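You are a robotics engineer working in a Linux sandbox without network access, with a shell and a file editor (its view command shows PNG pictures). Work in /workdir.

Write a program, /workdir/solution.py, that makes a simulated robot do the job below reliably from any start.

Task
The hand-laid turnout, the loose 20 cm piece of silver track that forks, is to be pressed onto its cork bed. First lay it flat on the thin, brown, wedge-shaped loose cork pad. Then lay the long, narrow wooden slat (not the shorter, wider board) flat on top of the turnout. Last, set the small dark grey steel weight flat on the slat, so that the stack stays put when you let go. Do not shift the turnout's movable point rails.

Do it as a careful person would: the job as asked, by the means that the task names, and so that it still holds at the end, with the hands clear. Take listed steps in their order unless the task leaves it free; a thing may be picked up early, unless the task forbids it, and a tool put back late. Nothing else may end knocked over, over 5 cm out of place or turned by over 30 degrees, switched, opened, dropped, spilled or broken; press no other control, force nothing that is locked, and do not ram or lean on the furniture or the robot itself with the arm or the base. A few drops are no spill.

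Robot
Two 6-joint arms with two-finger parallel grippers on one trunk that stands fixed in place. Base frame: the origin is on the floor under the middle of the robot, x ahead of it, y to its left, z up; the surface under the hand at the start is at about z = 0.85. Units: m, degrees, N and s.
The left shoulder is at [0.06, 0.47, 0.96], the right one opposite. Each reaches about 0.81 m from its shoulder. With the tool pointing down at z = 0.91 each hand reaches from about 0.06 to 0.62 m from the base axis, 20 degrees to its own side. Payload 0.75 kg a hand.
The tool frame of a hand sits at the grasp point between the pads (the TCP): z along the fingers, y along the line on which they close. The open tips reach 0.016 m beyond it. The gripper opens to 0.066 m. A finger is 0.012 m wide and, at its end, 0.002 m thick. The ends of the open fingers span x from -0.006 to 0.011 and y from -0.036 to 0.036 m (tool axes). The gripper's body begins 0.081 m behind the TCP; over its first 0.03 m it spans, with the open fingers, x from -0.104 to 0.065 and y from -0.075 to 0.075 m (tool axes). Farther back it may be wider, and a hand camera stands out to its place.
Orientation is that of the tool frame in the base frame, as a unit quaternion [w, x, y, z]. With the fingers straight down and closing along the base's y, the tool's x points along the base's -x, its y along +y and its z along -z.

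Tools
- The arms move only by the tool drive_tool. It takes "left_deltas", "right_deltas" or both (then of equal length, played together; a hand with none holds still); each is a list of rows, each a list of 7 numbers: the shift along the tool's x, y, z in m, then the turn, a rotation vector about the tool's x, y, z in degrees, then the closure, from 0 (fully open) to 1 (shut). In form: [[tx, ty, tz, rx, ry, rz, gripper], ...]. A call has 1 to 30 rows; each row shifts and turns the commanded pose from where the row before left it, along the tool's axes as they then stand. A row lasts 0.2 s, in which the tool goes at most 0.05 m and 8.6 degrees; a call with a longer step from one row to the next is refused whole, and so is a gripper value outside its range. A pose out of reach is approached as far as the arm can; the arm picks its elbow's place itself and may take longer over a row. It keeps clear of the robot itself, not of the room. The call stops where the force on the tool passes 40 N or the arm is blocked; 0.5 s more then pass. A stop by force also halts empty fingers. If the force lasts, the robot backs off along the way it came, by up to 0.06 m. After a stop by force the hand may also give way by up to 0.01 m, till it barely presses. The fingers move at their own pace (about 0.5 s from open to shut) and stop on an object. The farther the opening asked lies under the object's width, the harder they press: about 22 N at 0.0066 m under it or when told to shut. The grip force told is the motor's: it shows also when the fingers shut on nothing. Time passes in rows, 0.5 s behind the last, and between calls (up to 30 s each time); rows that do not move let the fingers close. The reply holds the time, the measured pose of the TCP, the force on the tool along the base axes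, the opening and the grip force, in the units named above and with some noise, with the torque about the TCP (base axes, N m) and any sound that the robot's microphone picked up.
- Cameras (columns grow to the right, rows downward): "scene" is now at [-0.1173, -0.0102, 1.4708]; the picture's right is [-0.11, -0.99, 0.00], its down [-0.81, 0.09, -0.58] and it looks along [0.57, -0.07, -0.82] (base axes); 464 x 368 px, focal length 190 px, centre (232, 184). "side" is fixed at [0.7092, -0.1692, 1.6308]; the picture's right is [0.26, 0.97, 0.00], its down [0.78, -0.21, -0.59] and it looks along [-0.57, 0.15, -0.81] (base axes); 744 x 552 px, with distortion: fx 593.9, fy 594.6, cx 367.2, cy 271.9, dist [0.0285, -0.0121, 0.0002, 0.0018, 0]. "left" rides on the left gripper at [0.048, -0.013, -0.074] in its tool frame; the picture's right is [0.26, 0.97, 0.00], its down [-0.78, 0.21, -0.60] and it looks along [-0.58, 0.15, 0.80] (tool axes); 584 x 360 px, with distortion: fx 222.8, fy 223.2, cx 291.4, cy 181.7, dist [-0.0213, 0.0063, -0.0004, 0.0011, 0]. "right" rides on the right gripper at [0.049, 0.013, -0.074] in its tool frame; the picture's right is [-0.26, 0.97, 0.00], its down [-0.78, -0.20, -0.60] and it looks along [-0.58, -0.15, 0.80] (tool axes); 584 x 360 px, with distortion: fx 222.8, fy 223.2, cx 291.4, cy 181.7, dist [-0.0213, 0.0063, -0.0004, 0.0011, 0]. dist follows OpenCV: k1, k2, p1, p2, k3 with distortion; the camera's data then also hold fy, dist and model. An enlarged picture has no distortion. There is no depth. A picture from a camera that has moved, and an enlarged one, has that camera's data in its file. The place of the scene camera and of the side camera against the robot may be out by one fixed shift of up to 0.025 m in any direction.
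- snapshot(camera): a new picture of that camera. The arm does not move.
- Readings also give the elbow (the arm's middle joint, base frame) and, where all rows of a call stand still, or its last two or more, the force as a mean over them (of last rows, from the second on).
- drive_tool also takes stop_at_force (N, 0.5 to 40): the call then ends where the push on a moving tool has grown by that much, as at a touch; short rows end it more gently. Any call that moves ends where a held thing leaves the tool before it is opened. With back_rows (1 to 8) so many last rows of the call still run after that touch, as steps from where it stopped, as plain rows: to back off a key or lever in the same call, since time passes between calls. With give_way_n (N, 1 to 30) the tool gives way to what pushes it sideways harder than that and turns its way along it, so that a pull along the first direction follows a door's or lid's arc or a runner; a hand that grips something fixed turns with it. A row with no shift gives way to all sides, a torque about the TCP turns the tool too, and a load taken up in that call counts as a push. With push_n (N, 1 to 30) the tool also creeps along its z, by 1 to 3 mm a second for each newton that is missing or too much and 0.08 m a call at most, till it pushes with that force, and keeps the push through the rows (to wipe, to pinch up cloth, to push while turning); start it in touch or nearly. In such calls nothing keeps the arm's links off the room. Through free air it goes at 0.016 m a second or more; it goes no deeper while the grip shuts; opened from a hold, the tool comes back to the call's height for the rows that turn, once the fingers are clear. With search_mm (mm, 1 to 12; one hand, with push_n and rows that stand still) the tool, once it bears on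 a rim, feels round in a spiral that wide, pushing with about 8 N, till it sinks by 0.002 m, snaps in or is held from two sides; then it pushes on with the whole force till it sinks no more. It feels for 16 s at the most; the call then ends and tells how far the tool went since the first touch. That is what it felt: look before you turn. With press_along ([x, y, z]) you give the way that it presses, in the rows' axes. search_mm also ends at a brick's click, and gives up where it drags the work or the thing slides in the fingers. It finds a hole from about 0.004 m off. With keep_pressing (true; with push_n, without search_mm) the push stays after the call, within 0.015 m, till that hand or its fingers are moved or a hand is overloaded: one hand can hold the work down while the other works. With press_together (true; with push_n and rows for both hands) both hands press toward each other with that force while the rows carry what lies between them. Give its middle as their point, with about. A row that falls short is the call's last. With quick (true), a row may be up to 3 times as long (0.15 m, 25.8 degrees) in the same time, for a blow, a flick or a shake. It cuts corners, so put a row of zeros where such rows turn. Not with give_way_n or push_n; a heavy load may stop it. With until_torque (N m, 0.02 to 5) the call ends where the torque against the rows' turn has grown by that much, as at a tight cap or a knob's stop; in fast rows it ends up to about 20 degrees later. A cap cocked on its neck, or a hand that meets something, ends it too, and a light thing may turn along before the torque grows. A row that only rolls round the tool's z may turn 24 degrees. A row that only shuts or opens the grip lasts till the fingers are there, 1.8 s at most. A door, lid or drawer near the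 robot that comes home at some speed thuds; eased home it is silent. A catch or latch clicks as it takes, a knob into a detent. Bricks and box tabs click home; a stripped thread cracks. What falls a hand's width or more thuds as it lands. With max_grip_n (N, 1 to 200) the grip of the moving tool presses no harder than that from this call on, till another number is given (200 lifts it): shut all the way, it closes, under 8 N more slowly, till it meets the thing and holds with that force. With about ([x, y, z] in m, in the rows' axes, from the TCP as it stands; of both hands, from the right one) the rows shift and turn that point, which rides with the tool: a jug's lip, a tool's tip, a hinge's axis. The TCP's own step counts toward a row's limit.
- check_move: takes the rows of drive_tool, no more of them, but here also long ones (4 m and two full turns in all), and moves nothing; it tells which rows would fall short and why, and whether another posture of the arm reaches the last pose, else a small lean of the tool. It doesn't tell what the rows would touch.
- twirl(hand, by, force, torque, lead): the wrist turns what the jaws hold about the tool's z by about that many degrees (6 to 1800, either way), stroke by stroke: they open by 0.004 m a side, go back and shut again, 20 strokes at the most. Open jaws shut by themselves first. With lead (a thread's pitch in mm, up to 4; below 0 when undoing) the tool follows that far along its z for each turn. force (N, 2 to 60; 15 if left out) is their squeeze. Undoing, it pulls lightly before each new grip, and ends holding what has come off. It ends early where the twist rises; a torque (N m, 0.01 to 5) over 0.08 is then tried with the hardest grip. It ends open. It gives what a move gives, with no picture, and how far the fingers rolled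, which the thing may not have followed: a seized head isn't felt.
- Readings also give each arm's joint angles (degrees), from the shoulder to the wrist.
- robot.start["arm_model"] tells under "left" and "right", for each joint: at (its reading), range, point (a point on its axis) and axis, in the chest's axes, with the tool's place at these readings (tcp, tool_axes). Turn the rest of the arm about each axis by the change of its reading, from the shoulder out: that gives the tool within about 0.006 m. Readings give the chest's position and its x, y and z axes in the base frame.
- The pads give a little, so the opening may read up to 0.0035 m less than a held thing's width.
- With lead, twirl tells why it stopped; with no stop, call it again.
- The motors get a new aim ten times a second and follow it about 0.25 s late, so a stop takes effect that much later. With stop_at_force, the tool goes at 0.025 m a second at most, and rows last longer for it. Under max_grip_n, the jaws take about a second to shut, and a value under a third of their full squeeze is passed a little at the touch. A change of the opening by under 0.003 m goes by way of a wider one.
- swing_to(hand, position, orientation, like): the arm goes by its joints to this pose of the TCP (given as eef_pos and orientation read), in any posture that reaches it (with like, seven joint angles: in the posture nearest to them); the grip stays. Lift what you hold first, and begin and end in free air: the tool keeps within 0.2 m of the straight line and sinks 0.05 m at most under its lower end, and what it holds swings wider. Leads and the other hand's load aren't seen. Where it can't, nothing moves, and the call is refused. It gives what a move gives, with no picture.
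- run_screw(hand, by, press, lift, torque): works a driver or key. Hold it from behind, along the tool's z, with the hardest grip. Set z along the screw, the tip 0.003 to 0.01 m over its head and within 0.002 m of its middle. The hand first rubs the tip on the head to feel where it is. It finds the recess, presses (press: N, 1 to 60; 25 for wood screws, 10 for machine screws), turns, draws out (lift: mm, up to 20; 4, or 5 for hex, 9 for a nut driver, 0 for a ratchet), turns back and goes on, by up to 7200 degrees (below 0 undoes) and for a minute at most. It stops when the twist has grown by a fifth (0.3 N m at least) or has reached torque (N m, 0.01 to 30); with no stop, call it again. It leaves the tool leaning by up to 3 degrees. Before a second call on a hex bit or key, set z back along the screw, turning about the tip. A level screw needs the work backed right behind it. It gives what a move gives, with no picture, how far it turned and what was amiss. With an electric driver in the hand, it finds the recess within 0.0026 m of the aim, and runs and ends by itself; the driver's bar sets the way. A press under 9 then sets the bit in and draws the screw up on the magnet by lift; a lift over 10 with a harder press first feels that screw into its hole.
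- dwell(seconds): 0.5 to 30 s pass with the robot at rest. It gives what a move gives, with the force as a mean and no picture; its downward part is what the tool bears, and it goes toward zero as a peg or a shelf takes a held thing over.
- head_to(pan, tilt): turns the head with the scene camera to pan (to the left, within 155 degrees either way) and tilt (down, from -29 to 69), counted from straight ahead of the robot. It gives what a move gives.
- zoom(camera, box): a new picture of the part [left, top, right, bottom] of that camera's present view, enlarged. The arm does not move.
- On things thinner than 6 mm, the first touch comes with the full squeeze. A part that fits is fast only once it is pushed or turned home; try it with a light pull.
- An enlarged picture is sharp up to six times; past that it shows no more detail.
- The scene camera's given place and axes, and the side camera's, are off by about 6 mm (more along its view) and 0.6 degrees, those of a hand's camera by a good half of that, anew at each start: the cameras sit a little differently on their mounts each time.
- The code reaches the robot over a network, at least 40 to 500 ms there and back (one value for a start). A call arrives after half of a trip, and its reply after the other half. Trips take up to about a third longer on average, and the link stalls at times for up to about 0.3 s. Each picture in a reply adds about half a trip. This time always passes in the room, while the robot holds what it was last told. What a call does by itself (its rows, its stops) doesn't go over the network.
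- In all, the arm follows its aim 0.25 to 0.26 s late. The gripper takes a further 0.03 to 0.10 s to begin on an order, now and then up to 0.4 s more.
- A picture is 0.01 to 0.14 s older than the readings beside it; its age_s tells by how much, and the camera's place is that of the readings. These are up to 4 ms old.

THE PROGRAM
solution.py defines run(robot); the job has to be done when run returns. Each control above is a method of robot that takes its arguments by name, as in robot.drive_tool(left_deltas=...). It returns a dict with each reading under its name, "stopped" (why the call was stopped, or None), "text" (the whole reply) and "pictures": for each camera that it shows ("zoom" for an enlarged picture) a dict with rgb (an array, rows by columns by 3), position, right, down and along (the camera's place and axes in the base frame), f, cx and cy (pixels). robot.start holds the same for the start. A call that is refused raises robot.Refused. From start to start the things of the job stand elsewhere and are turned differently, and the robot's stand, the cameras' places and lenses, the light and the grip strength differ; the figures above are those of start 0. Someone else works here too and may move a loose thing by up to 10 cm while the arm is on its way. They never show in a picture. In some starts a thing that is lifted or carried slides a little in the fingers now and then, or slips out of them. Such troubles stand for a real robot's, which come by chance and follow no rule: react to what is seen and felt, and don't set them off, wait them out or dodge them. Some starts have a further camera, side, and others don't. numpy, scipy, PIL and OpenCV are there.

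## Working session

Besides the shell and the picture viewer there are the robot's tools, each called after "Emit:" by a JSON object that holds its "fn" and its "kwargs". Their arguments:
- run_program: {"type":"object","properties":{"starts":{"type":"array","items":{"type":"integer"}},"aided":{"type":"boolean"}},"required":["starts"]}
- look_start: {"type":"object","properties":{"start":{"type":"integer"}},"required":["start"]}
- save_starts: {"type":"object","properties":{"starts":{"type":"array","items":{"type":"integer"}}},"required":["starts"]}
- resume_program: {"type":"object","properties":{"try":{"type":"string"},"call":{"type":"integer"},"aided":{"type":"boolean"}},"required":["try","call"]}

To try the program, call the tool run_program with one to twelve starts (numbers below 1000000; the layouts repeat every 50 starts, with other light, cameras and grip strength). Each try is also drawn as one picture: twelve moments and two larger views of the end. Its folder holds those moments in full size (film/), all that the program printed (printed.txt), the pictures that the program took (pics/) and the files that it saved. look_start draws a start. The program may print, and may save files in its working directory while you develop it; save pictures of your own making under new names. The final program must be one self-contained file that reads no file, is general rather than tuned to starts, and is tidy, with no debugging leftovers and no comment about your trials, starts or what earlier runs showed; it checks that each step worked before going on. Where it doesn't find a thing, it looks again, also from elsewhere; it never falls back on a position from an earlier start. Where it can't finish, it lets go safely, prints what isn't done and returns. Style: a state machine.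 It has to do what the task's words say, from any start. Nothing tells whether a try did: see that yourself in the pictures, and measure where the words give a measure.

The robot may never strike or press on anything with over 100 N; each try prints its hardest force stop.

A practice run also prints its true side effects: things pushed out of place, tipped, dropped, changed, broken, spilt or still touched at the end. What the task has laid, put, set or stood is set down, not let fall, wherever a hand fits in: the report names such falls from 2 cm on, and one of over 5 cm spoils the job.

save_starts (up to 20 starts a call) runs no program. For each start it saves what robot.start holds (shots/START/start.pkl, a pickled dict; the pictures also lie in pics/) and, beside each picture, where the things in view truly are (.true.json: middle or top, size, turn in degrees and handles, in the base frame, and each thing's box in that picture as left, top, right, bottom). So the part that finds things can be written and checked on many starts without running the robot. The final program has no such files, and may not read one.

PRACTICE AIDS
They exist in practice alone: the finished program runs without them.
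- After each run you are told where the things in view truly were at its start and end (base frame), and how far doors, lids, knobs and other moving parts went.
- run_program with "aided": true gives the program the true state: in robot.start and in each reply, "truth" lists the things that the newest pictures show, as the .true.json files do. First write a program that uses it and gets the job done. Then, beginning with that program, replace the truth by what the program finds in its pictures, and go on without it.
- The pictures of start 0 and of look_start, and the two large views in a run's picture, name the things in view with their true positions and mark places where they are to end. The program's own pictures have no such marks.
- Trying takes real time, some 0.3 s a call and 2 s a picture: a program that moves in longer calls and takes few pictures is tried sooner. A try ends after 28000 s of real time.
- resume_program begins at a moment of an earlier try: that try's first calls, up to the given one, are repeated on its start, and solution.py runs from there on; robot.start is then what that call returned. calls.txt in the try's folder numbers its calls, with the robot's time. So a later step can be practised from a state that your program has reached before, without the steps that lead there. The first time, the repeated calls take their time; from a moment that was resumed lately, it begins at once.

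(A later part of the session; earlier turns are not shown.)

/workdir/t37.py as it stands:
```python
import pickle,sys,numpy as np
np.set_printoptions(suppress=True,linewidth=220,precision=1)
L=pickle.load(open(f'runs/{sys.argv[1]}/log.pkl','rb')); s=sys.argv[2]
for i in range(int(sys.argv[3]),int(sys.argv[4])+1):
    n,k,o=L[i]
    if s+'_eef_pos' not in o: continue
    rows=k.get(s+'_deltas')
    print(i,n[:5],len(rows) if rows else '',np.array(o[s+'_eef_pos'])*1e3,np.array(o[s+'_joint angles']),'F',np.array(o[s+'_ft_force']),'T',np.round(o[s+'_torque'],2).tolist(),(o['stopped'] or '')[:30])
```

Emit:
{"fn": "run_program", "kwargs": {"starts": [1,4,10,16,20,21,23,24,26,28], "aided": true}}

```text
start 1: the program ran to its end; ended at 377 s after 191 calls; force stops 0; side effects: none; picture: runs/015_start1/film.png
truly, at the start (base frame, m): hand-laid turnout middle [0.359, -0.01, 0.851], turned -90.0 degrees; cork turnout pad middle [0.454, -0.094, 0.851], turned 156.0 degrees; wooden slat middle [0.422, 0.186, 0.852], turned -27.0 degrees; steel gluing weight middle [0.441, 0.077, 0.86], turned 9.0 degrees; throw bar middle [0.273, 0.001, 0.851], slid to 0.0 (shut 0.0, open 0.002); point blades middle [0.326, -0.002, 0.852], turned to 0.0 degrees (shut 0.0, open 1.0); sanding block middle [0.535, 0.325, 0.865], turned -86.0 degrees; tie stub middle [0.585, 0.124, 0.851], turned -40.0 degrees; glue spreader middle [0.61, 0.13, 0.852], turned -90.0 degrees; track cleaning block middle [0.615, 0.33, 0.859], turned -82.0 degrees; scrap of sandpaper middle [0.62, 0.076, 0.852]; spool of solder middle [0.598, 0.43, 0.866], turned -90.0 degrees; offcut of ties middle [0.565, 0.51, 0.851], turned -75.0 degrees; pencil middle [0.515, 0.55, 0.854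], turned -87.0 degrees; nippers handle middle [0.724, 0.17, 0.857], turned to -0.0 degrees (shut 0.0, open 56.0); needle file middle [0.629, -0.039, 0.851], turned -55.0 degrees
truly, at the end (base frame, m): hand-laid turnout middle [0.458, -0.088, 0.854], turned 75.0 degrees; cork turnout pad middle [0.455, -0.097, 0.851], turned 157.0 degrees; wooden slat middle [0.457, -0.092, 0.858], turned 164.0 degrees; steel gluing weight middle [0.468, -0.095, 0.87], turned -16.0 degrees; tie stain jar lid middle [0.39, -0.56, 0.895], turned -90.0 degrees; art brush middle [0.39, -0.485, 0.855], turned -2.0 degrees; tie stain jar middle [0.39, -0.56, 0.874], turned -90.0 degrees; teaspoon middle [0.29, -0.6, 0.857], turned -85.0 degrees; basswood tie board middle [0.522, -0.33, 0.851], turned -90.0 degrees; sanding block middle [0.535, 0.325, 0.865], turned -86.0 degrees; tumbler middle [0.49, -0.6, 0.896], turned -90.0 degrees; paper cup middle [0.39, -0.69, 0.906], turned -90.0 degrees; pencil middle [0.515, 0.55, 0.854], turned -87.0 degrees; offcut of ties middle [0.565, 0.51, 0.851], turned -75.0 degrees; spool of solder middle [0.598, 0.43, 0.866], turned -90.0 degrees; point blades middle [0.488, -0.104, 0.855], turned to 0.0 degrees (shut 0.0, open 1.0)
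truly, parts that move: throw bar slides from 0 (shut) to 2 (open) mm: 0 at the start, 0 to 0 on the way, 0 at the end; point blades turns from 0 (shut) to 1 (open) degrees: 0 at the start, 0 to 0 on the way, 0 at the end; nippers handle turns from 0 (shut) to 56 (open) degrees: -0 at the start, -0 to -0 on the way, -0 at the end
transport: right arm: stopped in row 10 (right hand): the held thing left the tool; the commanded pose is now the measured one
Done: turnout on the cork pad, slat on the turnout, weight on the slat.

start 4: the program ran to its end; ended at 349 s after 202 calls; force stops 0; side effects: none; picture: runs/015_start4/film.png
truly, at the start (base frame, m): hand-laid turnout middle [0.409, 0.04, 0.851], turned -90.0 degrees; cork turnout pad middle [0.336, -0.061, 0.851], turned 45.0 degrees; wooden slat middle [0.458, 0.274, 0.852], turned 98.0 degrees; steel gluing weight middle [0.438, 0.107, 0.86], turned 42.0 degrees; throw bar middle [0.323, 0.052, 0.851], slid to 0.0 (shut 0.0, open 0.002); point blades middle [0.376, 0.048, 0.852], turned to 0.0 degrees (shut 0.0, open 1.0); basswood tie board middle [0.572, -0.28, 0.851], turned -90.0 degrees; needle file middle [0.679, 0.012, 0.851], turned -55.0 degrees; sanding block middle [0.585, 0.375, 0.865], turned -86.0 degrees; tie stub middle [0.635, 0.174, 0.851], turned -40.0 degrees
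truly, at the end (base frame, m): hand-laid turnout middle [0.346, -0.066, 0.854], turned -38.0 degrees; cork turnout pad middle [0.336, -0.061, 0.851], turned 45.0 degrees; wooden slat middle [0.34, -0.063, 0.858], turned 49.0 degrees; steel gluing weight middle [0.341, -0.064, 0.87], turned 49.0 degrees; tie stain jar lid middle [0.44, -0.51, 0.895], turned -90.0 degrees; art brush middle [0.44, -0.435, 0.855], turned -2.0 degrees; tie stain jar middle [0.44, -0.51, 0.874], turned -90.0 degrees; teaspoon middle [0.34, -0.55, 0.857], turned -85.0 degrees; throw bar middle [0.284, -0.127, 0.854], slid to -0.0 (shut 0.0, open 0.002); point blades middle [0.319, -0.087, 0.855], turned to -0.0 degrees (shut 0.0, open 1.0); paper cup middle [0.44, -0.64, 0.906], turned -90.0 degrees; tumbler middle [0.54, -0.55, 0.896], turned -90.0 degrees; sanding block middle [0.585, 0.375, 0.865], turned -86.0 degrees; basswood tie board middle [0.572, -0.28, 0.851], turned -90.0 degrees
truly, parts that move: throw bar slides from 0 (shut) to 2 (open) mm: 0 at the start, 0 to 0 on the way, -0 at the end; point blades turns from 0 (shut) to 1 (open) degrees: 0 at the start, 0 to 0 on the way, -0 at the end; nippers handle turns from 0 (shut) to 56 (open) degrees: -0 at the start, -0 to -0 on the way, -0 at the end
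Done: turnout on the cork pad, slat on the turnout, weight on the slat.

start 10: the program ran to its end; ended at 384 s after 243 calls; force stops 0; side effects: none; picture: runs/015_start10/film.png
truly, at the start (base frame, m): hand-laid turnout middle [0.359, 0.04, 0.851], turned -90.0 degrees; cork turnout pad middle [0.455, -0.035, 0.851], turned -16.0 degrees; wooden slat middle [0.435, 0.172, 0.852], turned 4.0 degrees; steel gluing weight middle [0.36, 0.259, 0.86], turned 65.0 degrees; throw bar middle [0.273, 0.051, 0.851], slid to 0.0 (shut 0.0, open 0.002); point blades middle [0.326, 0.048, 0.852], turned to 0.0 degrees (shut 0.0, open 1.0); sanding block middle [0.535, 0.375, 0.865], turned -86.0 degrees; track cleaning block middle [0.615, 0.38, 0.859], turned -82.0 degrees; glue spreader middle [0.61, 0.18, 0.852], turned -90.0 degrees; spool of solder middle [0.598, 0.48, 0.866], turned -90.0 degrees; basswood tie board middle [0.522, -0.28, 0.851], turned -90.0 degrees; pencil middle [0.515, 0.6, 0.854], turned -87.0 degrees; scrap of sandpaper middle [0.62, 0.126, 0.852]; dried glue flake middle [0.626, -0.016, 0.85], turned -90.0 degrees; needle file middle [0.629, 0.011, 0.851], turned -55.0 degrees; art brush middle [0.39, -0.435, 0.855], turned -2.0 degrees
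truly, at the end (base frame, m): hand-laid turnout middle [0.456, -0.05, 0.854], turned -98.0 degrees; cork turnout pad middle [0.455, -0.038, 0.851], turned -16.0 degrees; wooden slat middle [0.455, -0.041, 0.858], turned -9.0 degrees; steel gluing weight middle [0.456, -0.042, 0.87], turned -9.0 degrees; tie stain jar lid middle [0.39, -0.51, 0.895], turned -90.0 degrees; art brush middle [0.39, -0.435, 0.855], turned -2.0 degrees; tie stain jar middle [0.39, -0.51, 0.874], turned -90.0 degrees; teaspoon middle [0.29, -0.55, 0.857], turned -85.0 degrees; sanding block middle [0.535, 0.375, 0.865], turned -86.0 degrees; paper cup middle [0.39, -0.64, 0.906], turned -90.0 degrees; tumbler middle [0.49, -0.55, 0.896], turned -90.0 degrees; basswood tie board middle [0.522, -0.28, 0.851], turned -90.0 degrees; sponge middle [0.59, -0.48, 0.866]; pencil middle [0.515, 0.6, 0.854], turned -87.0 degrees; track cleaning block middle [0.615, 0.38, 0.859], turned -82.0 degrees; spool of solder middle [0.598, 0.48, 0.866], turned -90.0 degrees
truly, parts that move: throw bar slides from 0 (shut) to 2 (open) mm: 0 at the start, 0 to 0 on the way, 0 at the end; point blades turns from 0 (shut) to 1 (open) degrees: 0 at the start, 0 to 0 on the way, 0 at the end; nippers handle turns from 0 (shut) to 56 (open) degrees: -0 at the start, -0 to -0 on the way, -0 at the end
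transport: left arm: stopped in row 1 (left hand): the held thing left the tool; the commanded pose is now the measured one
Done: turnout on the cork pad, slat on the turnout, weight on the slat.

start 16: the program ran to its end; ended at 441 s after 219 calls; force stops 0; side effects: none; picture: runs/015_start16/film.png
truly, at the start (base frame, m): hand-laid turnout middle [0.409, 0.04, 0.851], turned -90.0 degrees; cork turnout pad middle [0.366, -0.172, 0.851], turned 40.0 degrees; wooden slat middle [0.462, 0.261, 0.852], turned -163.0 degrees; steel gluing weight middle [0.486, 0.162, 0.86], turned -79.0 degrees; throw bar middle [0.323, 0.051, 0.851], slid to 0.0 (shut 0.0, open 0.002); point blades middle [0.376, 0.048, 0.852], turned to 0.0 degrees (shut 0.0, open 1.0); sanding block middle [0.585, 0.375, 0.865], turned -86.0 degrees; glue spreader middle [0.66, 0.18, 0.852], turned -90.0 degrees; scrap of sandpaper middle [0.67, 0.126, 0.852]; basswood tie board middle [0.572, -0.28, 0.851], turned -90.0 degrees; needle file middle [0.679, 0.011, 0.851], turned -55.0 degrees
truly, at the end (base frame, m): hand-laid turnout middle [0.375, -0.178, 0.854], turned -43.0 degrees; cork turnout pad middle [0.366, -0.172, 0.851], turned 40.0 degrees; wooden slat middle [0.368, -0.174, 0.858], turned 43.0 degrees; steel gluing weight middle [0.368, -0.174, 0.87], turned -137.0 degrees; throw bar middle [0.309, -0.233, 0.854], slid to 0.0 (shut 0.0, open 0.002); tie stain jar lid middle [0.44, -0.51, 0.895], turned -90.0 degrees; point blades middle [0.347, -0.197, 0.855], turned to 0.0 degrees (shut 0.0, open 1.0); art brush middle [0.44, -0.435, 0.855], turned -2.0 degrees; tie stain jar middle [0.44, -0.51, 0.874], turned -90.0 degrees; teaspoon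 middle [0.34, -0.55, 0.857], turned -85.0 degrees; paper cup middle [0.44, -0.64, 0.906], turned -90.0 degrees; tumbler middle [0.54, -0.55, 0.896], turned -90.0 degrees; basswood tie board middle [0.572, -0.28, 0.851], turned -90.0 degrees; sanding block middle [0.585, 0.375, 0.865], turned -86.0 degrees
truly, parts that move: throw bar slides from 0 (shut) to 2 (open) mm: 0 at the start, 0 to 0.1 on the way, 0 at the end; point blades turns from 0 (shut) to 1 (open) degrees: 0 at the start, 0 to 0 on the way, 0 at the end; nippers handle turns from 0 (shut) to 56 (open) degrees: -0 at the start, -0 to -0 on the way, -0 at the end
approach: the turnout is not where it was
Done: turnout on the cork pad, slat on the turnout, weight on the slat.

start 20: the program ran to its end; ended at 346 s after 206 calls; force stops 0; side effects: none; picture: runs/015_start20/film.png
truly, at the start (base frame, m): hand-laid turnout middle [0.359, -0.01, 0.851], turned -90.0 degrees; cork turnout pad middle [0.436, -0.187, 0.851], turned -50.0 degrees; wooden slat middle [0.499, 0.039, 0.852], turned 96.0 degrees; steel gluing weight middle [0.42, 0.088, 0.86], turned -108.0 degrees; point blades middle [0.326, -0.002, 0.852], turned to 0.0 degrees (shut 0.0, open 1.0); throw bar middle [0.273, 0.001, 0.851], slid to 0.0 (shut 0.0, open 0.002); basswood tie board middle [0.522, -0.33, 0.851], turned -90.0 degrees; needle file middle [0.629, -0.039, 0.851], turned -55.0 degrees; art brush middle [0.39, -0.485, 0.855], turned -2.0 degrees; scrap of sandpaper middle [0.62, 0.076, 0.852]; sanding block middle [0.535, 0.325, 0.865], turned -86.0 degrees; glue spreader middle [0.61, 0.13, 0.852], turned -90.0 degrees; white styrene chip middle [0.712, -0.003, 0.851], turned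 -90.0 degrees; black plastic chip middle [0.727, -0.048, 0.851], turned -90.0 degrees; tie stain jar lid middle [0.39, -0.56, 0.895], turned -90.0 degrees; yellow foam shim middle [0.721, 0.009, 0.851], turned -90.0 degrees
truly, at the end (base frame, m): hand-laid turnout middle [0.433, -0.201, 0.854], turned -133.0 degrees; cork turnout pad middle [0.434, -0.188, 0.851], turned -50.0 degrees; wooden slat middle [0.435, -0.194, 0.858], turned 135.0 degrees; steel gluing weight middle [0.437, -0.196, 0.87], turned 135.0 degrees; tie stain jar lid middle [0.39, -0.56, 0.895], turned -90.0 degrees; art brush middle [0.39, -0.485, 0.855], turned -2.0 degrees; tie stain jar middle [0.39, -0.56, 0.874], turned -90.0 degrees; point blades middle [0.414, -0.172, 0.855], turned to 0.0 degrees (shut 0.0, open 1.0); teaspoon middle [0.29, -0.6, 0.857], turned -85.0 degrees; basswood tie board middle [0.522, -0.33, 0.851], turned -90.0 degrees; throw bar middle [0.378, -0.135, 0.854], slid to 0.0 (shut 0.0, open 0.002); sanding block middle [0.535, 0.325, 0.865], turned -86.0 degrees; tumbler middle [0.49, -0.6, 0.896], turned -90.0 degrees; paper cup middle [0.39, -0.69, 0.906], turned -90.0 degrees; pencil middle [0.515, 0.55, 0.854], turned -87.0 degrees; spool of solder middle [0.598, 0.43, 0.866], turned -90.0 degrees
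truly, parts that move: point blades turns from 0 (shut) to 1 (open) degrees: 0 at the start, 0 to 0 on the way, 0 at the end; throw bar slides from 0 (shut) to 2 (open) mm: 0 at the start, 0 to 0 on the way, 0 at the end; nippers handle turns from 0 (shut) to 56 (open) degrees: -0 at the start, -0 to -0 on the way, -0 at the end
grasp: right arm: stopped in row 6 (right hand): the held thing left the tool; the commanded pose is now the measured one
transport: right arm: stopped in row 9 (right hand): the held thing left the tool; the commanded pose is now the measured one
Done: turnout on the cork pad, slat on the turnout, weight on the slat.

start 21: the program ran to its end; ended at 251 s after 142 calls; force stops 0; side effects: none; picture: runs/015_start21/film.png
truly, at the start (base frame, m): hand-laid turnout middle [0.359, 0.04, 0.851], turned -90.0 degrees; cork turnout pad middle [0.314, -0.045, 0.851], turned -148.0 degrees; wooden slat middle [0.489, 0.163, 0.852], turned -149.0 degrees; steel gluing weight middle [0.282, 0.136, 0.86], turned -75.0 degrees; point blades middle [0.326, 0.048, 0.852], turned to 0.0 degrees (shut 0.0, open 1.0); throw bar middle [0.273, 0.052, 0.851], slid to 0.0 (shut 0.0, open 0.002); basswood tie board middle [0.522, -0.28, 0.851], turned -90.0 degrees; dried glue flake middle [0.626, -0.016, 0.85], turned -90.0 degrees; needle file middle [0.629, 0.012, 0.851], turned -55.0 degrees; scrap of sandpaper middle [0.62, 0.126, 0.852]; tie stub middle [0.585, 0.174, 0.851], turned -40.0 degrees; art brush middle [0.39, -0.435, 0.855], turned -2.0 degrees; sanding block middle [0.535, 0.375, 0.865], turned -86.0 degrees; glue spreader middle [0.61, 0.18, 0.852], turned -90.0 degrees; black plastic chip middle [0.727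, 0.002, 0.851], turned -90.0 degrees; yellow foam shim middle [0.721, 0.059, 0.851], turned -90.0 degrees
truly, at the end (base frame, m): hand-laid turnout middle [0.306, -0.037, 0.854], turned 129.0 degrees; cork turnout pad middle [0.314, -0.044, 0.851], turned -148.0 degrees; wooden slat middle [0.312, -0.041, 0.858], turned -144.0 degrees; steel gluing weight middle [0.312, -0.041, 0.87], turned -144.0 degrees; tie stain jar lid middle [0.39, -0.51, 0.895], turned -90.0 degrees; art brush middle [0.39, -0.435, 0.855], turned -2.0 degrees; tie stain jar middle [0.39, -0.51, 0.874], turned -90.0 degrees; teaspoon middle [0.29, -0.55, 0.857], turned -85.0 degrees; paper cup middle [0.39, -0.64, 0.906], turned -90.0 degrees; tumbler middle [0.49, -0.55, 0.896], turned -90.0 degrees; sanding block middle [0.535, 0.375, 0.865], turned -86.0 degrees; basswood tie board middle [0.522, -0.28, 0.851], turned -90.0 degrees; sponge middle [0.59, -0.48, 0.866]; pencil middle [0.515, 0.6, 0.854], turned -87.0 degrees; track cleaning block middle [0.615, 0.38, 0.859], turned -82.0 degrees; point blades middle [0.337, -0.022, 0.855], turned to 0.0 degrees (shut 0.0, open 1.0)
truly, parts that move: point blades turns from 0 (shut) to 1 (open) degrees: 0 at the start, 0 to 0 on the way, 0 at the end; throw bar slides from 0 (shut) to 2 (open) mm: 0 at the start, 0 to 0 on the way, 0 at the end; nippers handle turns from 0 (shut) to 56 (open) degrees: -0 at the start, -0 to -0 on the way, -0 at the end
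approach: the turnout is not where it was
Done: turnout on the cork pad, slat on the turnout, weight on the slat.

start 23: the program ran to its end; ended at 278 s after 165 calls; force stops 0; side effects: none; picture: runs/015_start23/film.png
truly, at the start (base frame, m): hand-laid turnout middle [0.359, -0.01, 0.851], turned -90.0 degrees; cork turnout pad middle [0.429, -0.158, 0.851], turned -157.0 degrees; wooden slat middle [0.519, 0.098, 0.852], turned -98.0 degrees; steel gluing weight middle [0.37, 0.111, 0.86], turned 91.0 degrees; point blades middle [0.326, -0.002, 0.852], turned to 0.0 degrees (shut 0.0, open 1.0); tie stub middle [0.585, 0.124, 0.851], turned -40.0 degrees; sanding block middle [0.535, 0.325, 0.865], turned -86.0 degrees; glue spreader middle [0.61, 0.13, 0.852], turned -90.0 degrees; basswood tie board middle [0.522, -0.33, 0.851], turned -90.0 degrees; scrap of sandpaper middle [0.62, 0.076, 0.852]; track cleaning block middle [0.615, 0.33, 0.859], turned -82.0 degrees; dried glue flake middle [0.626, -0.066, 0.85], turned -90.0 degrees; needle file middle [0.629, -0.039, 0.851], turned -55.0 degrees; art brush middle [0.39, -0.485, 0.855], turned -2.0 degrees; spool of solder middle [0.598, 0.43, 0.866], turned -90.0 degrees; nippers handle middle [0.724, 0.17, 0.857], turned to -0.0 degrees (shut 0.0, open 56.0)
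truly, at the end (base frame, m): hand-laid turnout middle [0.425, -0.151, 0.854], turned 121.0 degrees; cork turnout pad middle [0.429, -0.158, 0.851], turned -157.0 degrees; wooden slat middle [0.42, -0.159, 0.858], turned -152.0 degrees; steel gluing weight middle [0.42, -0.159, 0.87], turned 27.0 degrees; tie stain jar lid middle [0.39, -0.56, 0.895], turned -90.0 degrees; art brush middle [0.39, -0.485, 0.855], turned -2.0 degrees; tie stain jar middle [0.39, -0.56, 0.874], turned -90.0 degrees; teaspoon middle [0.29, -0.6, 0.857], turned -85.0 degrees; basswood tie board middle [0.522, -0.33, 0.851], turned -90.0 degrees; sanding block middle [0.535, 0.325, 0.865], turned -86.0 degrees; point blades middle [0.457, -0.141, 0.855], turned to 0.0 degrees (shut 0.0, open 1.0); tumbler middle [0.49, -0.6, 0.896], turned -90.0 degrees; paper cup middle [0.39, -0.69, 0.906], turned -90.0 degrees; pencil middle [0.515, 0.55, 0.854], turned -87.0 degrees; spool of solder middle [0.598, 0.43, 0.866], turned -90.0 degrees; throw bar middle [0.504, -0.117, 0.854], slid to 0.0 (shut 0.0, open 0.002)
truly, parts that move: point blades turns from 0 (shut) to 1 (open) degrees: 0 at the start, 0 to 0 on the way, 0 at the end; nippers handle turns from 0 (shut) to 56 (open) degrees: -0 at the start, -0 to -0 on the way, -0 at the end; throw bar slides from 0 (shut) to 2 (open) mm: 0 at the start, 0 to 0 on the way, 0 at the end
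Done: turnout on the cork pad, slat on the turnout, weight on the slat.

start 24: the program ran to its end; ended at 319 s after 181 calls; force stops 0; side effects: none; picture: runs/015_start24/film.png
truly, at the start (base frame, m): hand-laid turnout middle [0.409, -0.01, 0.851], turned -90.0 degrees; cork turnout pad middle [0.454, -0.171, 0.851], turned -161.0 degrees; wooden slat middle [0.562, 0.112, 0.852], turned 108.0 degrees; steel gluing weight middle [0.468, 0.203, 0.86], turned 68.0 degrees; point blades middle [0.376, -0.002, 0.852], turned to 0.0 degrees (shut 0.0, open 1.0); throw bar middle [0.323, 0.002, 0.851], slid to 0.0 (shut 0.0, open 0.002); sanding block middle [0.585, 0.325, 0.865], turned -86.0 degrees; basswood tie board middle [0.572, -0.33, 0.851], turned -90.0 degrees; needle file middle [0.679, -0.038, 0.851], turned -55.0 degrees; glue spreader middle [0.66, 0.13, 0.852], turned -90.0 degrees; scrap of sandpaper middle [0.67, 0.076, 0.852]; track cleaning block middle [0.665, 0.33, 0.859], turned -82.0 degrees; art brush middle [0.44, -0.485, 0.855], turned -2.0 degrees
truly, at the end (base frame, m): hand-laid turnout middle [0.438, -0.167, 0.854], turned 116.0 degrees; cork turnout pad middle [0.454, -0.17, 0.851], turned -161.0 degrees; wooden slat middle [0.44, -0.176, 0.858], turned 24.0 degrees; steel gluing weight middle [0.439, -0.175, 0.87], turned 24.0 degrees; tie stain jar lid middle [0.44, -0.56, 0.895], turned -90.0 degrees; art brush middle [0.44, -0.485, 0.855], turned -2.0 degrees; tie stain jar middle [0.44, -0.56, 0.874], turned -90.0 degrees; teaspoon middle [0.34, -0.6, 0.857], turned -85.0 degrees; point blades middle [0.472, -0.16, 0.855], turned to 0.0 degrees (shut 0.0, open 1.0); basswood tie board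 middle [0.572, -0.33, 0.851], turned -90.0 degrees; sanding block middle [0.585, 0.325, 0.865], turned -86.0 degrees; paper cup middle [0.44, -0.69, 0.906], turned -90.0 degrees; tumbler middle [0.54, -0.6, 0.896], turned -90.0 degrees; pencil middle [0.565, 0.55, 0.854], turned -87.0 degrees
truly, parts that move: point blades turns from 0 (shut) to 1 (open) degrees: 0 at the start, 0 to 0 on the way, 0 at the end; throw bar slides from 0 (shut) to 2 (open) mm: 0 at the start, 0 to 0 on the way, 0 at the end; nippers handle turns from 0 (shut) to 56 (open) degrees: -0 at the start, -0 to -0 on the way, -0 at the end
approach: the slat is not where it was
Done: turnout on the cork pad, slat on the turnout, weight on the slat.

start 26: the program ran to its end; ended at 295 s after 165 calls; force stops 0; side effects: none; picture: runs/015_start26/film.png
truly, at the start (base frame, m): hand-laid turnout middle [0.409, -0.06, 0.851], turned -90.0 degrees; cork turnout pad middle [0.414, -0.167, 0.851], turned -21.0 degrees; wooden slat middle [0.497, 0.058, 0.852], turned -71.0 degrees; steel gluing weight middle [0.362, 0.106, 0.86], turned 58.0 degrees; throw bar middle [0.323, -0.049, 0.851], slid to 0.0 (shut 0.0, open 0.002); point blades middle [0.376, -0.052, 0.852], turned to 0.0 degrees (shut 0.0, open 1.0); sanding block middle [0.585, 0.275, 0.865], turned -86.0 degrees; basswood tie board middle [0.572, -0.38, 0.851], turned -90.0 degrees; glue spreader middle [0.66, 0.08, 0.852], turned -90.0 degrees
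truly, at the end (base frame, m): hand-laid turnout middle [0.415, -0.178, 0.854], turned -104.0 degrees; cork turnout pad middle [0.414, -0.167, 0.851], turned -21.0 degrees; wooden slat middle [0.416, -0.171, 0.858], turned 163.0 degrees; steel gluing weight middle [0.413, -0.171, 0.87], turned -17.0 degrees; throw bar middle [0.335, -0.146, 0.854], slid to -0.0 (shut 0.0, open 0.002); point blades middle [0.385, -0.162, 0.855], turned to -0.0 degrees (shut 0.0, open 1.0); art brush middle [0.44, -0.535, 0.855], turned -2.0 degrees; tie stain jar lid middle [0.44, -0.61, 0.895], turned -90.0 degrees; tie stain jar middle [0.44, -0.61, 0.874], turned -90.0 degrees; basswood tie board middle [0.572, -0.38, 0.851], turned -90.0 degrees; teaspoon middle [0.34, -0.65, 0.857], turned -85.0 degrees; sanding block middle [0.585, 0.275, 0.865], turned -86.0 degrees; pencil middle [0.565, 0.5, 0.854], turned -87.0 degrees
truly, parts that move: throw bar slides from 0 (shut) to 2 (open) mm: 0 at the start, 0 to 0 on the way, -0 at the end; point blades turns from 0 (shut) to 1 (open) degrees: 0 at the start, 0 to 0 on the way, -0 at the end; nippers handle turns from 0 (shut) to 56 (open) degrees: -0 at the start, -0 to -0 on the way, -0 at the end
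Done: turnout on the cork pad, slat on the turnout, weight on the slat.

start 28: the program ran to its end; ended at 273 s after 146 calls; force stops 0; side effects: none; picture: runs/015_start28/film.png
truly, at the start (base frame, m): hand-laid turnout middle [0.359, -0.01, 0.851], turned -90.0 degrees; cork turnout pad middle [0.413, -0.151, 0.851], turned 157.0 degrees; wooden slat middle [0.51, 0.086, 0.852], turned -81.0 degrees; steel gluing weight middle [0.294, 0.045, 0.86], turned 25.0 degrees; point blades middle [0.326, -0.002, 0.852], turned to 0.0 degrees (shut 0.0, open 1.0); throw bar middle [0.273, 0.002, 0.851], slid to 0.0 (shut 0.0, open 0.002); sanding block middle [0.535, 0.325, 0.865], turned -86.0 degrees; glue spreader middle [0.61, 0.13, 0.852], turned -90.0 degrees; scrap of sandpaper middle [0.62, 0.076, 0.852]; needle file middle [0.629, -0.038, 0.851], turned -55.0 degrees; track cleaning block middle [0.615, 0.33, 0.859], turned -82.0 degrees; basswood tie board middle [0.522, -0.33, 0.851], turned -90.0 degrees; nippers handle middle [0.724, 0.17, 0.857], turned to -0.0 degrees (shut 0.0, open 56.0); spool of solder middle [0.598, 0.43, 0.866], turned -90.0 degrees
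truly, at the end (base frame, m): hand-laid turnout middle [0.412, -0.139, 0.854], turned 74.0 degrees; cork turnout pad middle [0.414, -0.148, 0.851], turned 158.0 degrees; wooden slat middle [0.409, -0.144, 0.858], turned -17.0 degrees; steel gluing weight middle [0.41, -0.146, 0.87], turned -17.0 degrees; tie stain jar lid middle [0.39, -0.56, 0.895], turned -90.0 degrees; art brush middle [0.39, -0.485, 0.855], turned -2.0 degrees; tie stain jar middle [0.39, -0.56, 0.874], turned -90.0 degrees; teaspoon middle [0.29, -0.6, 0.857], turned -85.0 degrees; basswood tie board middle [0.522, -0.33, 0.851], turned -90.0 degrees; sanding block middle [0.535, 0.325, 0.865], turned -86.0 degrees; point blades middle [0.442, -0.156, 0.855], turned to 0.0 degrees (shut 0.0, open 1.0); throw bar middle [0.491, -0.174, 0.854], slid to 0.0 (shut 0.0, open 0.002); tumbler middle [0.49, -0.6, 0.896], turned -90.0 degrees; pencil middle [0.515, 0.55, 0.854], turned -87.0 degrees; paper cup middle [0.39, -0.69, 0.906], turned -90.0 degrees; spool of solder middle [0.598, 0.43, 0.866], turned -90.0 degrees
truly, parts that move: point blades turns from 0 (shut) to 1 (open) degrees: 0 at the start, 0 to 0 on the way, 0 at the end; throw bar slides from 0 (shut) to 2 (open) mm: 0 at the start, 0 to 0 on the way, 0 at the end; nippers handle turns from 0 (shut) to 56 (open) degrees: -0 at the start, -0 to -0 on the way, -0 at the end
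Done: turnout on the cork pad, slat on the turnout, weight on the slat.
```

```bash
cd /workdir; rm -rf src_v4; cp -r src src_v4; python3 sm.py 015 | cut -c1-330; python3 t41.py 015 | cut -c1-200; for d in runs/015_start*; do echo $d $(grep landed $d/trace.txt | sed -E 's/.*landed (\[[^]]*\]).*/\1/' | tr -s ' ' | tr '\n' ' '); done
```

```text
015_start1 calls 192 carries 6 T(-0 1.6 1 z854) S(-0 -3.1 2 z858) W(-11 -0.1 0 z870) padmove 3 blades 0.0/0.0 | 154 right arm: stopped in row 10 (right hand): the held thing le | regfail 0 
015_start4 calls 203 carries 6 T(3 0.2 0 z854) S(-2 -0.7 0 z858) W(-0 -1.4 0 z870) padmove 0 blades -0.0/0.0 |  | regfail 0 
015_start10 calls 244 carries 7 T(3 -0.5 1 z854) S(-3 1.4 2 z858) W(1 -0.8 0 z870) padmove 3 blades 0.0/0.0 | 26 left arm: stopped in row 1 (left hand): the held thing left  | regfail 0 
015_start16 calls 220 carries 7 T(2 0.5 0 z854) S(-2 0.5 -1 z858) W(0 0.0 0 z870) padmove 0 blades 0.0/0.0 | 47 the turnout is not where it was | regfail 0 
015_start20 calls 207 carries 7 T(9 1.3 0 z854) S(-4 -0.9 1 z858) W(-3 -0.0 0 z870) padmove 2 blades 0.0/0.0 | 21 right arm: stopped in row 6 (right hand): the held thing lef; 45 right arm: stopped in row 9 (right hand): the held thing lef | regfail 0 
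015_start21 calls 143 carries 5 T(2 0.7 0 z854) S(-2 -0.5 0 z858) W(0 -0.0 0 z870) padmove 1 blades 0.0/0.0 | 12 the turnout is not where it was | regfail 0 
015_start23 calls 166 carries 5 T(0 3.0 1 z854) S(8 -2.5 0 z858) W(0 -0.0 -1 z870) padmove 0 blades 0.0/0.0 |  | regfail 0 
015_start24 calls 182 carries 6 T(14 2.1 0 z854) S(2 1.8 1 z858) W(-1 1.3 0 z870) padmove 1 blades 0.0/0.0 | 45 the slat is not where it was | regfail 0 
015_start26 calls 166 carries 5 T(4 0.8 0 z854) S(-1 -0.3 0 z858) W(3 0.9 0 z870) padmove 0 blades -0.0/0.0 |  | regfail 0 
015_start28 calls 147 carries 4 T(5 3.1 -1 z854) S(1 -1.5 2 z858) W(2 -1.6 0 z870) padmove 3 blades 0.0/0.0 |  | regfail 0 
015_start1 8 right o-37 f 180 p 0  [0.22 0.13 0.3 ] [ 0.37 0.15 -0.27] ['18.4', '29.8'] ['3.6'] ext [3, 3, 5, 4, 4, 12, 13, 13]
015_start10 8 left o-37 f 0 p 0  [ 0.01 -0.82 0.18] [-0.16 -0.23 -0.01] ['18.3', '28.7'] ['0.0', '0.1', '2.8'] ext [3, 3]
015_start10 31 left o-37 f 180 p 0  [-0.33 -0.22 -0.01] [ 0.06 -0.02 -0. ] ['18.4', '30.2'] ['0.6', '0.1', '0.1', '0.8', '2.5'] ext [17, 17, 16, 17, 17]
015_start10 63 right o-37 f 0 p 0  [ 1.18 -1.44 -0.19] [0.02 0.12 0.16] ['18.5', '28.9'] ['0.0', '1.3'] ext [15, 14, 16, 16, 15, 15, 15, 15]
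015_start16 8 left o-37 f 180 p 0  [ 0.01 -1.11 0.52] [-0.3 -0.2 -0.04] ['18.2', '27.0'] ['0.8', '1.4'] ext [15, 15, 15, 15, 15, 15, 14, 10, 10, 15]
015_start16 43 no grasp ['TROUBLE the turnout is not where it was']
015_start16 52 right o-37 f 0 p 0  [-0.21 2.3 0.5 ] [ 0.67 -0.06 0.16] ['18.4', '26.8'] ['0.0', '0.1', '0.1', '0.0', '0.4'] ext [14, 14, 18, 18, 18, 17, 17]
015_start20 8 right o-37 f 0 p 0  [0.15 0.97 0.01] [ 0.36 -0.08 -0.37] ['18.2', '29.9'] ['0.6', '2.3'] ext []
015_start20 26 right o-37 f 180 p 0  [-0.01 0.82 -0.16] [ 0.15 -0.27 0.24] ['18.3', '32.8'] ['0.1', '0.2', '1.8'] ext [5, 5]
015_start20 50 right o-37 f 0 p 0  [-0.08 -0.62 -0.08] [-0.17 -0.15 0.03] ['18.4', '28.2'] ['0.0', '0.1', '2.7'] ext [16, 16, 17, 17, 21, 22, 22]
015_start21 8 no grasp ['TROUBLE the turnout is not where it was']
015_start21 17 left o-37 f 180 p 0  [ 0.36 -0.48 0.93] [-0.12 -0.04 -0.03] ['18.3', '24.5'] ['0.1', '1.6'] ext [13, 13, 12, 13, 13, 14, 14, 14, 13, 11]
015_start23 8 right o-37 f 180 p 0  [ 0.65 -0.43 -0.37] [ 0.1 -0.07 -0.02] ['18.3', '30.7'] ['0.0', '0.1', '0.7', '1.5'] ext [4, 3, 3, 3, 3, 3, 3]
015_start24 8 right o-37 f 180 p 0  [ 0.35 0.47 -0.29] [ 0.12 -0.23 -0.14] ['18.5', '18.9'] ['0.0', '0.0', '0.0', '2.6'] ext [16, 16, 38, 38, 39, 22, 22, 16]
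015_start26 8 right o-37 f 0 p 0  [1.12 0.41 0.99] [ 0.18 -0.39 -0.06] ['18.3', '18.4'] ['0.0', '0.3', '0.1', '1.0'] ext [16, 16, 19, 19, 18, 18, 18]
015_start28 8 right o-37 f 180 p 0  [2.58 0.25 0.14] [ 0.39 -0.16 -0.49] ['18.3', '28.3'] ['0.4', '0.1', '0.0', '0.0', '3.0'] ext [16, 16, 16, 17, 17, 16, 16]
015_start4 8 left o-37 f 180 p 0  [-0.06 0.19 0.39] [ 0.13 -0.13 -0.08] ['18.3', '30.0'] ['0.0', '1.2'] ext [4, 3, 4, 4, 4, 4, 3, 4, 4]
015_start4 39 right o-37 f 0 p 0  [0.96 0.12 0.5 ] [ 0.3 -0.16 0.1 ] ['18.4', '29.7'] ['0.1', '0.0', '0.4', '0.4', '3.2'] ext [4, 4, 7, 7, 13, 13, 13]
runs/015_start1 [0.43 0.25 0.38] [-0.47 0.25 0.17] [-0.92 0.28 -0.19] [-0.62 1.08 0.32] [-1.82 0.6 0.55]
runs/015_start10 [ 0.08 -0.38 0.46] [ 0.68 -1.29 0.43] [0.37 0.73 0.45] [0.96 0.88 0.2 ] [ 0.62 -2.39 9.48] [1.57 0.72 4.13]
runs/015_start16 [-0.07 -0.06 0.38] [0.05 0.35 0.47] [-0.19 0.91 0.11] [ 0.49 -0.52 0.12] [ 0.62 -1.11 0.84] [0.7 0.47 0.76]
runs/015_start20 [ 1.02 0.54 -0.13] [-0.08 -1.13 1.69] [ 0.13 -0.15 0.43] [ 0.44 -0.59 0.57] [1.42 0.17 3.55]
runs/015_start21 [0.79 0.14 0.17] [-1.22 1.5 0.6 ] [ 0.59 -0.23 0.07] [ 0.02 -0.04 0.23]
runs/015_start23 [ 0.64 -0.68 0.34] [0.5 1.04 0.37] [ 0.18 -0.38 -0.06] [0.03 0.25 0.28] [-0.29 -0.36 0.23]
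runs/015_start24 [ 0.28 -0.25 1.37] [-0.05 -0.24 -0.19] [-0.25 -0.95 -0.07] [ 1.83 -2.54 6.75] [0.01 0.61 0.25]
runs/015_start26 [ 0.9 -0.02 0.3 ] [-0.51 -0.2 0.46] [ 0.44 -0.56 0.47] [-0.8 0.83 0.36] [ 0.36 -0.05 0.47]
runs/015_start28 [-0.2 -1.24 0.13] [0.46 0.94 0.21] [ 1.08 -0.17 0.69] [-0.44 -0.74 0.17]
runs/015_start4 [-0.02 -0.14 0.22] [0.32 0.64 0.24] [-0.87 -0.37 0.59] [ 0.82 -0.01 0.29] [-0.46 0.35 0.21] [-0.62 -1.09 0.66]
```

View /workdir/runs/015_start24/film.png

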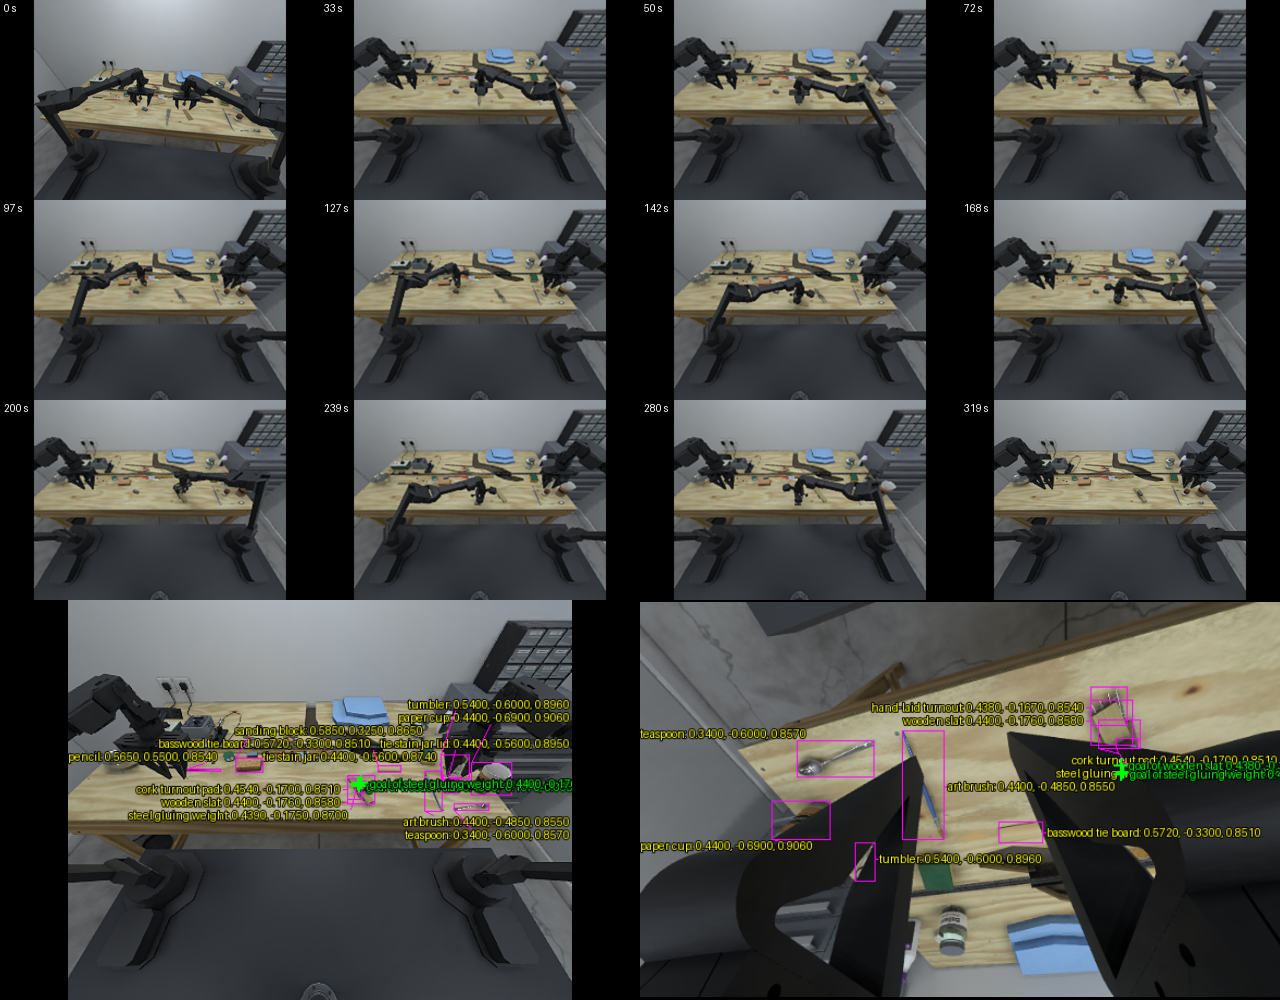

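```bash
cd /workdir && python3 tr.py 015_start24 18 40 look,rub,pinch,find | cut -c1-200; python3 t37.py 015_start24 right 22 30; grep -n "landed" runs/015_start10/trace.txt runs/015_start24/trace.txt runs/015_start20/trace.txt | cut -c1-90
```

```text
18 drive  down -0.1 [0.26 0.28 2.22] [ 0.12 -0.34 0.08]
20 drive  down -1.1 [-0.05 0.57 0.11] [ 0.12 -0.23 -0.03]
23 drive  squeeze 18.5 18.9 ; grasped [ 0.35 0.47 -0.29] [ 0.12 -0.23 -0.14]  << T(410, -10, 851, -90.0, 90, 3)
24 drive   << T(410, -9, 874, -90.0, 86, 16)
25 snaps transport ; travel [27, 27]
26 drive   << T(435, -222, 870, 115.0, 80, 38)
27 snaps  confirm cork pad [ 2.1 -0.3 0.43] score 0.93 share 0.35 ; travel [27, 27]
28 drive   << T(440, -166, 869, 115.0, 80, 39)
29 drive   << T(438, -165, 860, 115.0, 85, 22)
30 snaps  settle [ 0.96 -0.64 -10.95] [-0.05 -0.05 0.09]
31 drive  settle [ 1.27 0.28 -7.16] [ 0.09 -0.14 -0.05]  << T(437, -166, 857, 116.0, 86, 16)
32 drive  settle [ 0.18 0.48 -6.05] [-0.02 -0.17 0.06] ;set_down  << T(438, -166, 857, 115.0, 87, 14)
33 drive  down 4.0 [-0.01 -0.79 1.17] [ 0.02 0.18 -0.15]  << T(438, -167, 854, 115.0, 90, 3)
34 drive  down -0.2 [ 0.09 -0.78 1.28] [ 0.05 0.07 -0.14]
35 drive  down -1.2 [ 0.28 -0.37 1.49] [ 0.08 -0.05 -0.14]  << T(438, -167, 854, 116.0, 90, 3)
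36 drive  down -2.2 [ 0.28 -0.37 1.5 ] [ 0.11 -0.16 -0.14] ; landed [ 0.28 -0.25 1.37] [ 0.11 -0.16 -0.14] ;let_go
37 drive   << T(439, -167, 854, 116.0, 90, 3)
39 swing survey
22 drive 1 [368.8  -4.6 867.8] [  55.6   48.6    0.    50.2    2.3   81.8 -123.2] F [-1.2 -2.   6.9] T [-0.08, -0.16, 0.01] 
23 drive 1 [368.8  -4.8 867.8] [  55.6   48.6    0.    50.2    2.3   81.8 -123.2] F [-1.2 -3.4  7. ] T [-0.04, -0.17, 0.07] 
24 drive 6 [369.1  -4.4 892.8] [  55.6   47.7    0.    47.1    2.3   85.8 -123.1] F [-0.6 -1.  -8.2] T [0.39, -0.25, 0.04] 
26 drive 25 [ 484.9 -211.1  894.2] [30.4 33.   0.  73.6  2.5 74.4  5.8] F [18.3 11.2 -0.5] T [-0.25, 0.32, 0.11] 
28 drive 5 [ 489.7 -156.1  893.4] [35.2 40.5  0.  60.4  2.7 79.9 10.8] F [-18.7 -14.1  -2.4] T [0.2, -0.45, 0.02] 
29 drive 3 [ 488.5 -153.9  880.7] [35.5 41.3  0.  61.3  2.6 78.4 11.1] F [1.9 1.3 4.8] T [-0.2, 0.45, -0.02] 
runs/015_start10/trace.txt:76: 58  99.4    landed [ 0.08 -0.38  0.46] [ 0.1  -0.03 -0.06]
runs/015_start10/trace.txt:115: 87 142.6    landed [ 0.68 -1.29  0.43] [-0.07 -0.11 -0.26]
runs/015_start10/trace.txt:162:125 203.6    landed [0.37 0.73 0.45] [ 0.04 -0.14  0.34]
runs/015_start10/trace.txt:211:164 260.0    landed [0.96 0.88 0.2 ] [ 0.08 -0.49 -0.16]
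runs/015_start10/trace.txt:257:202 323.7    landed [ 0.62 -2.39  9.48] [-1.05 -0.64 -0.17]
runs/015_start10/trace.txt:303:238 378.8    landed [1.57 0.72 4.13] [ 0.13 -0.47 -0.13]
runs/015_start24/trace.txt:46: 36  72.0    landed [ 0.28 -0.25  1.37] [ 0.11 -0.16 -0.14]
runs/015_start24/trace.txt:97: 72 144.6    landed [-0.05 -0.24 -0.19] [0.01 0.03 0.42]
runs/015_start24/trace.txt:141:107 198.0    landed [-0.25 -0.95 -0.07] [ 0.02 -0.01  0.04]
runs/015_start24/trace.txt:187:145 261.7    landed [ 1.83 -2.54  6.75] [-0.77 -0.61 -0.07]
runs/015_start24/trace.txt:228:176 312.3    landed [0.01 0.61 0.25] [ 0.01 -0.21  0.14]
runs/015_start20/trace.txt:106: 79 139.5    landed [ 1.02  0.54 -0.13] [ 0.09 -0.17  0.22]
runs/015_start20/trace.txt:144:108 188.5    landed [-0.08 -1.13  1.69] [-0.26 -0.09  0.11]
runs/015_start20/trace.txt:186:140 240.6    landed [ 0.13 -0.15  0.43] [-0.08 -0.21  0.16]
runs/015_start20/trace.txt:224:169 287.5    landed [ 0.44 -0.59  0.57] [ 0.08 -0.22 -0.23]
runs/015_start20/trace.txt:266:201 340.3    landed [1.42 0.17 3.55] [ 0.11 -0.4   0.26]
```

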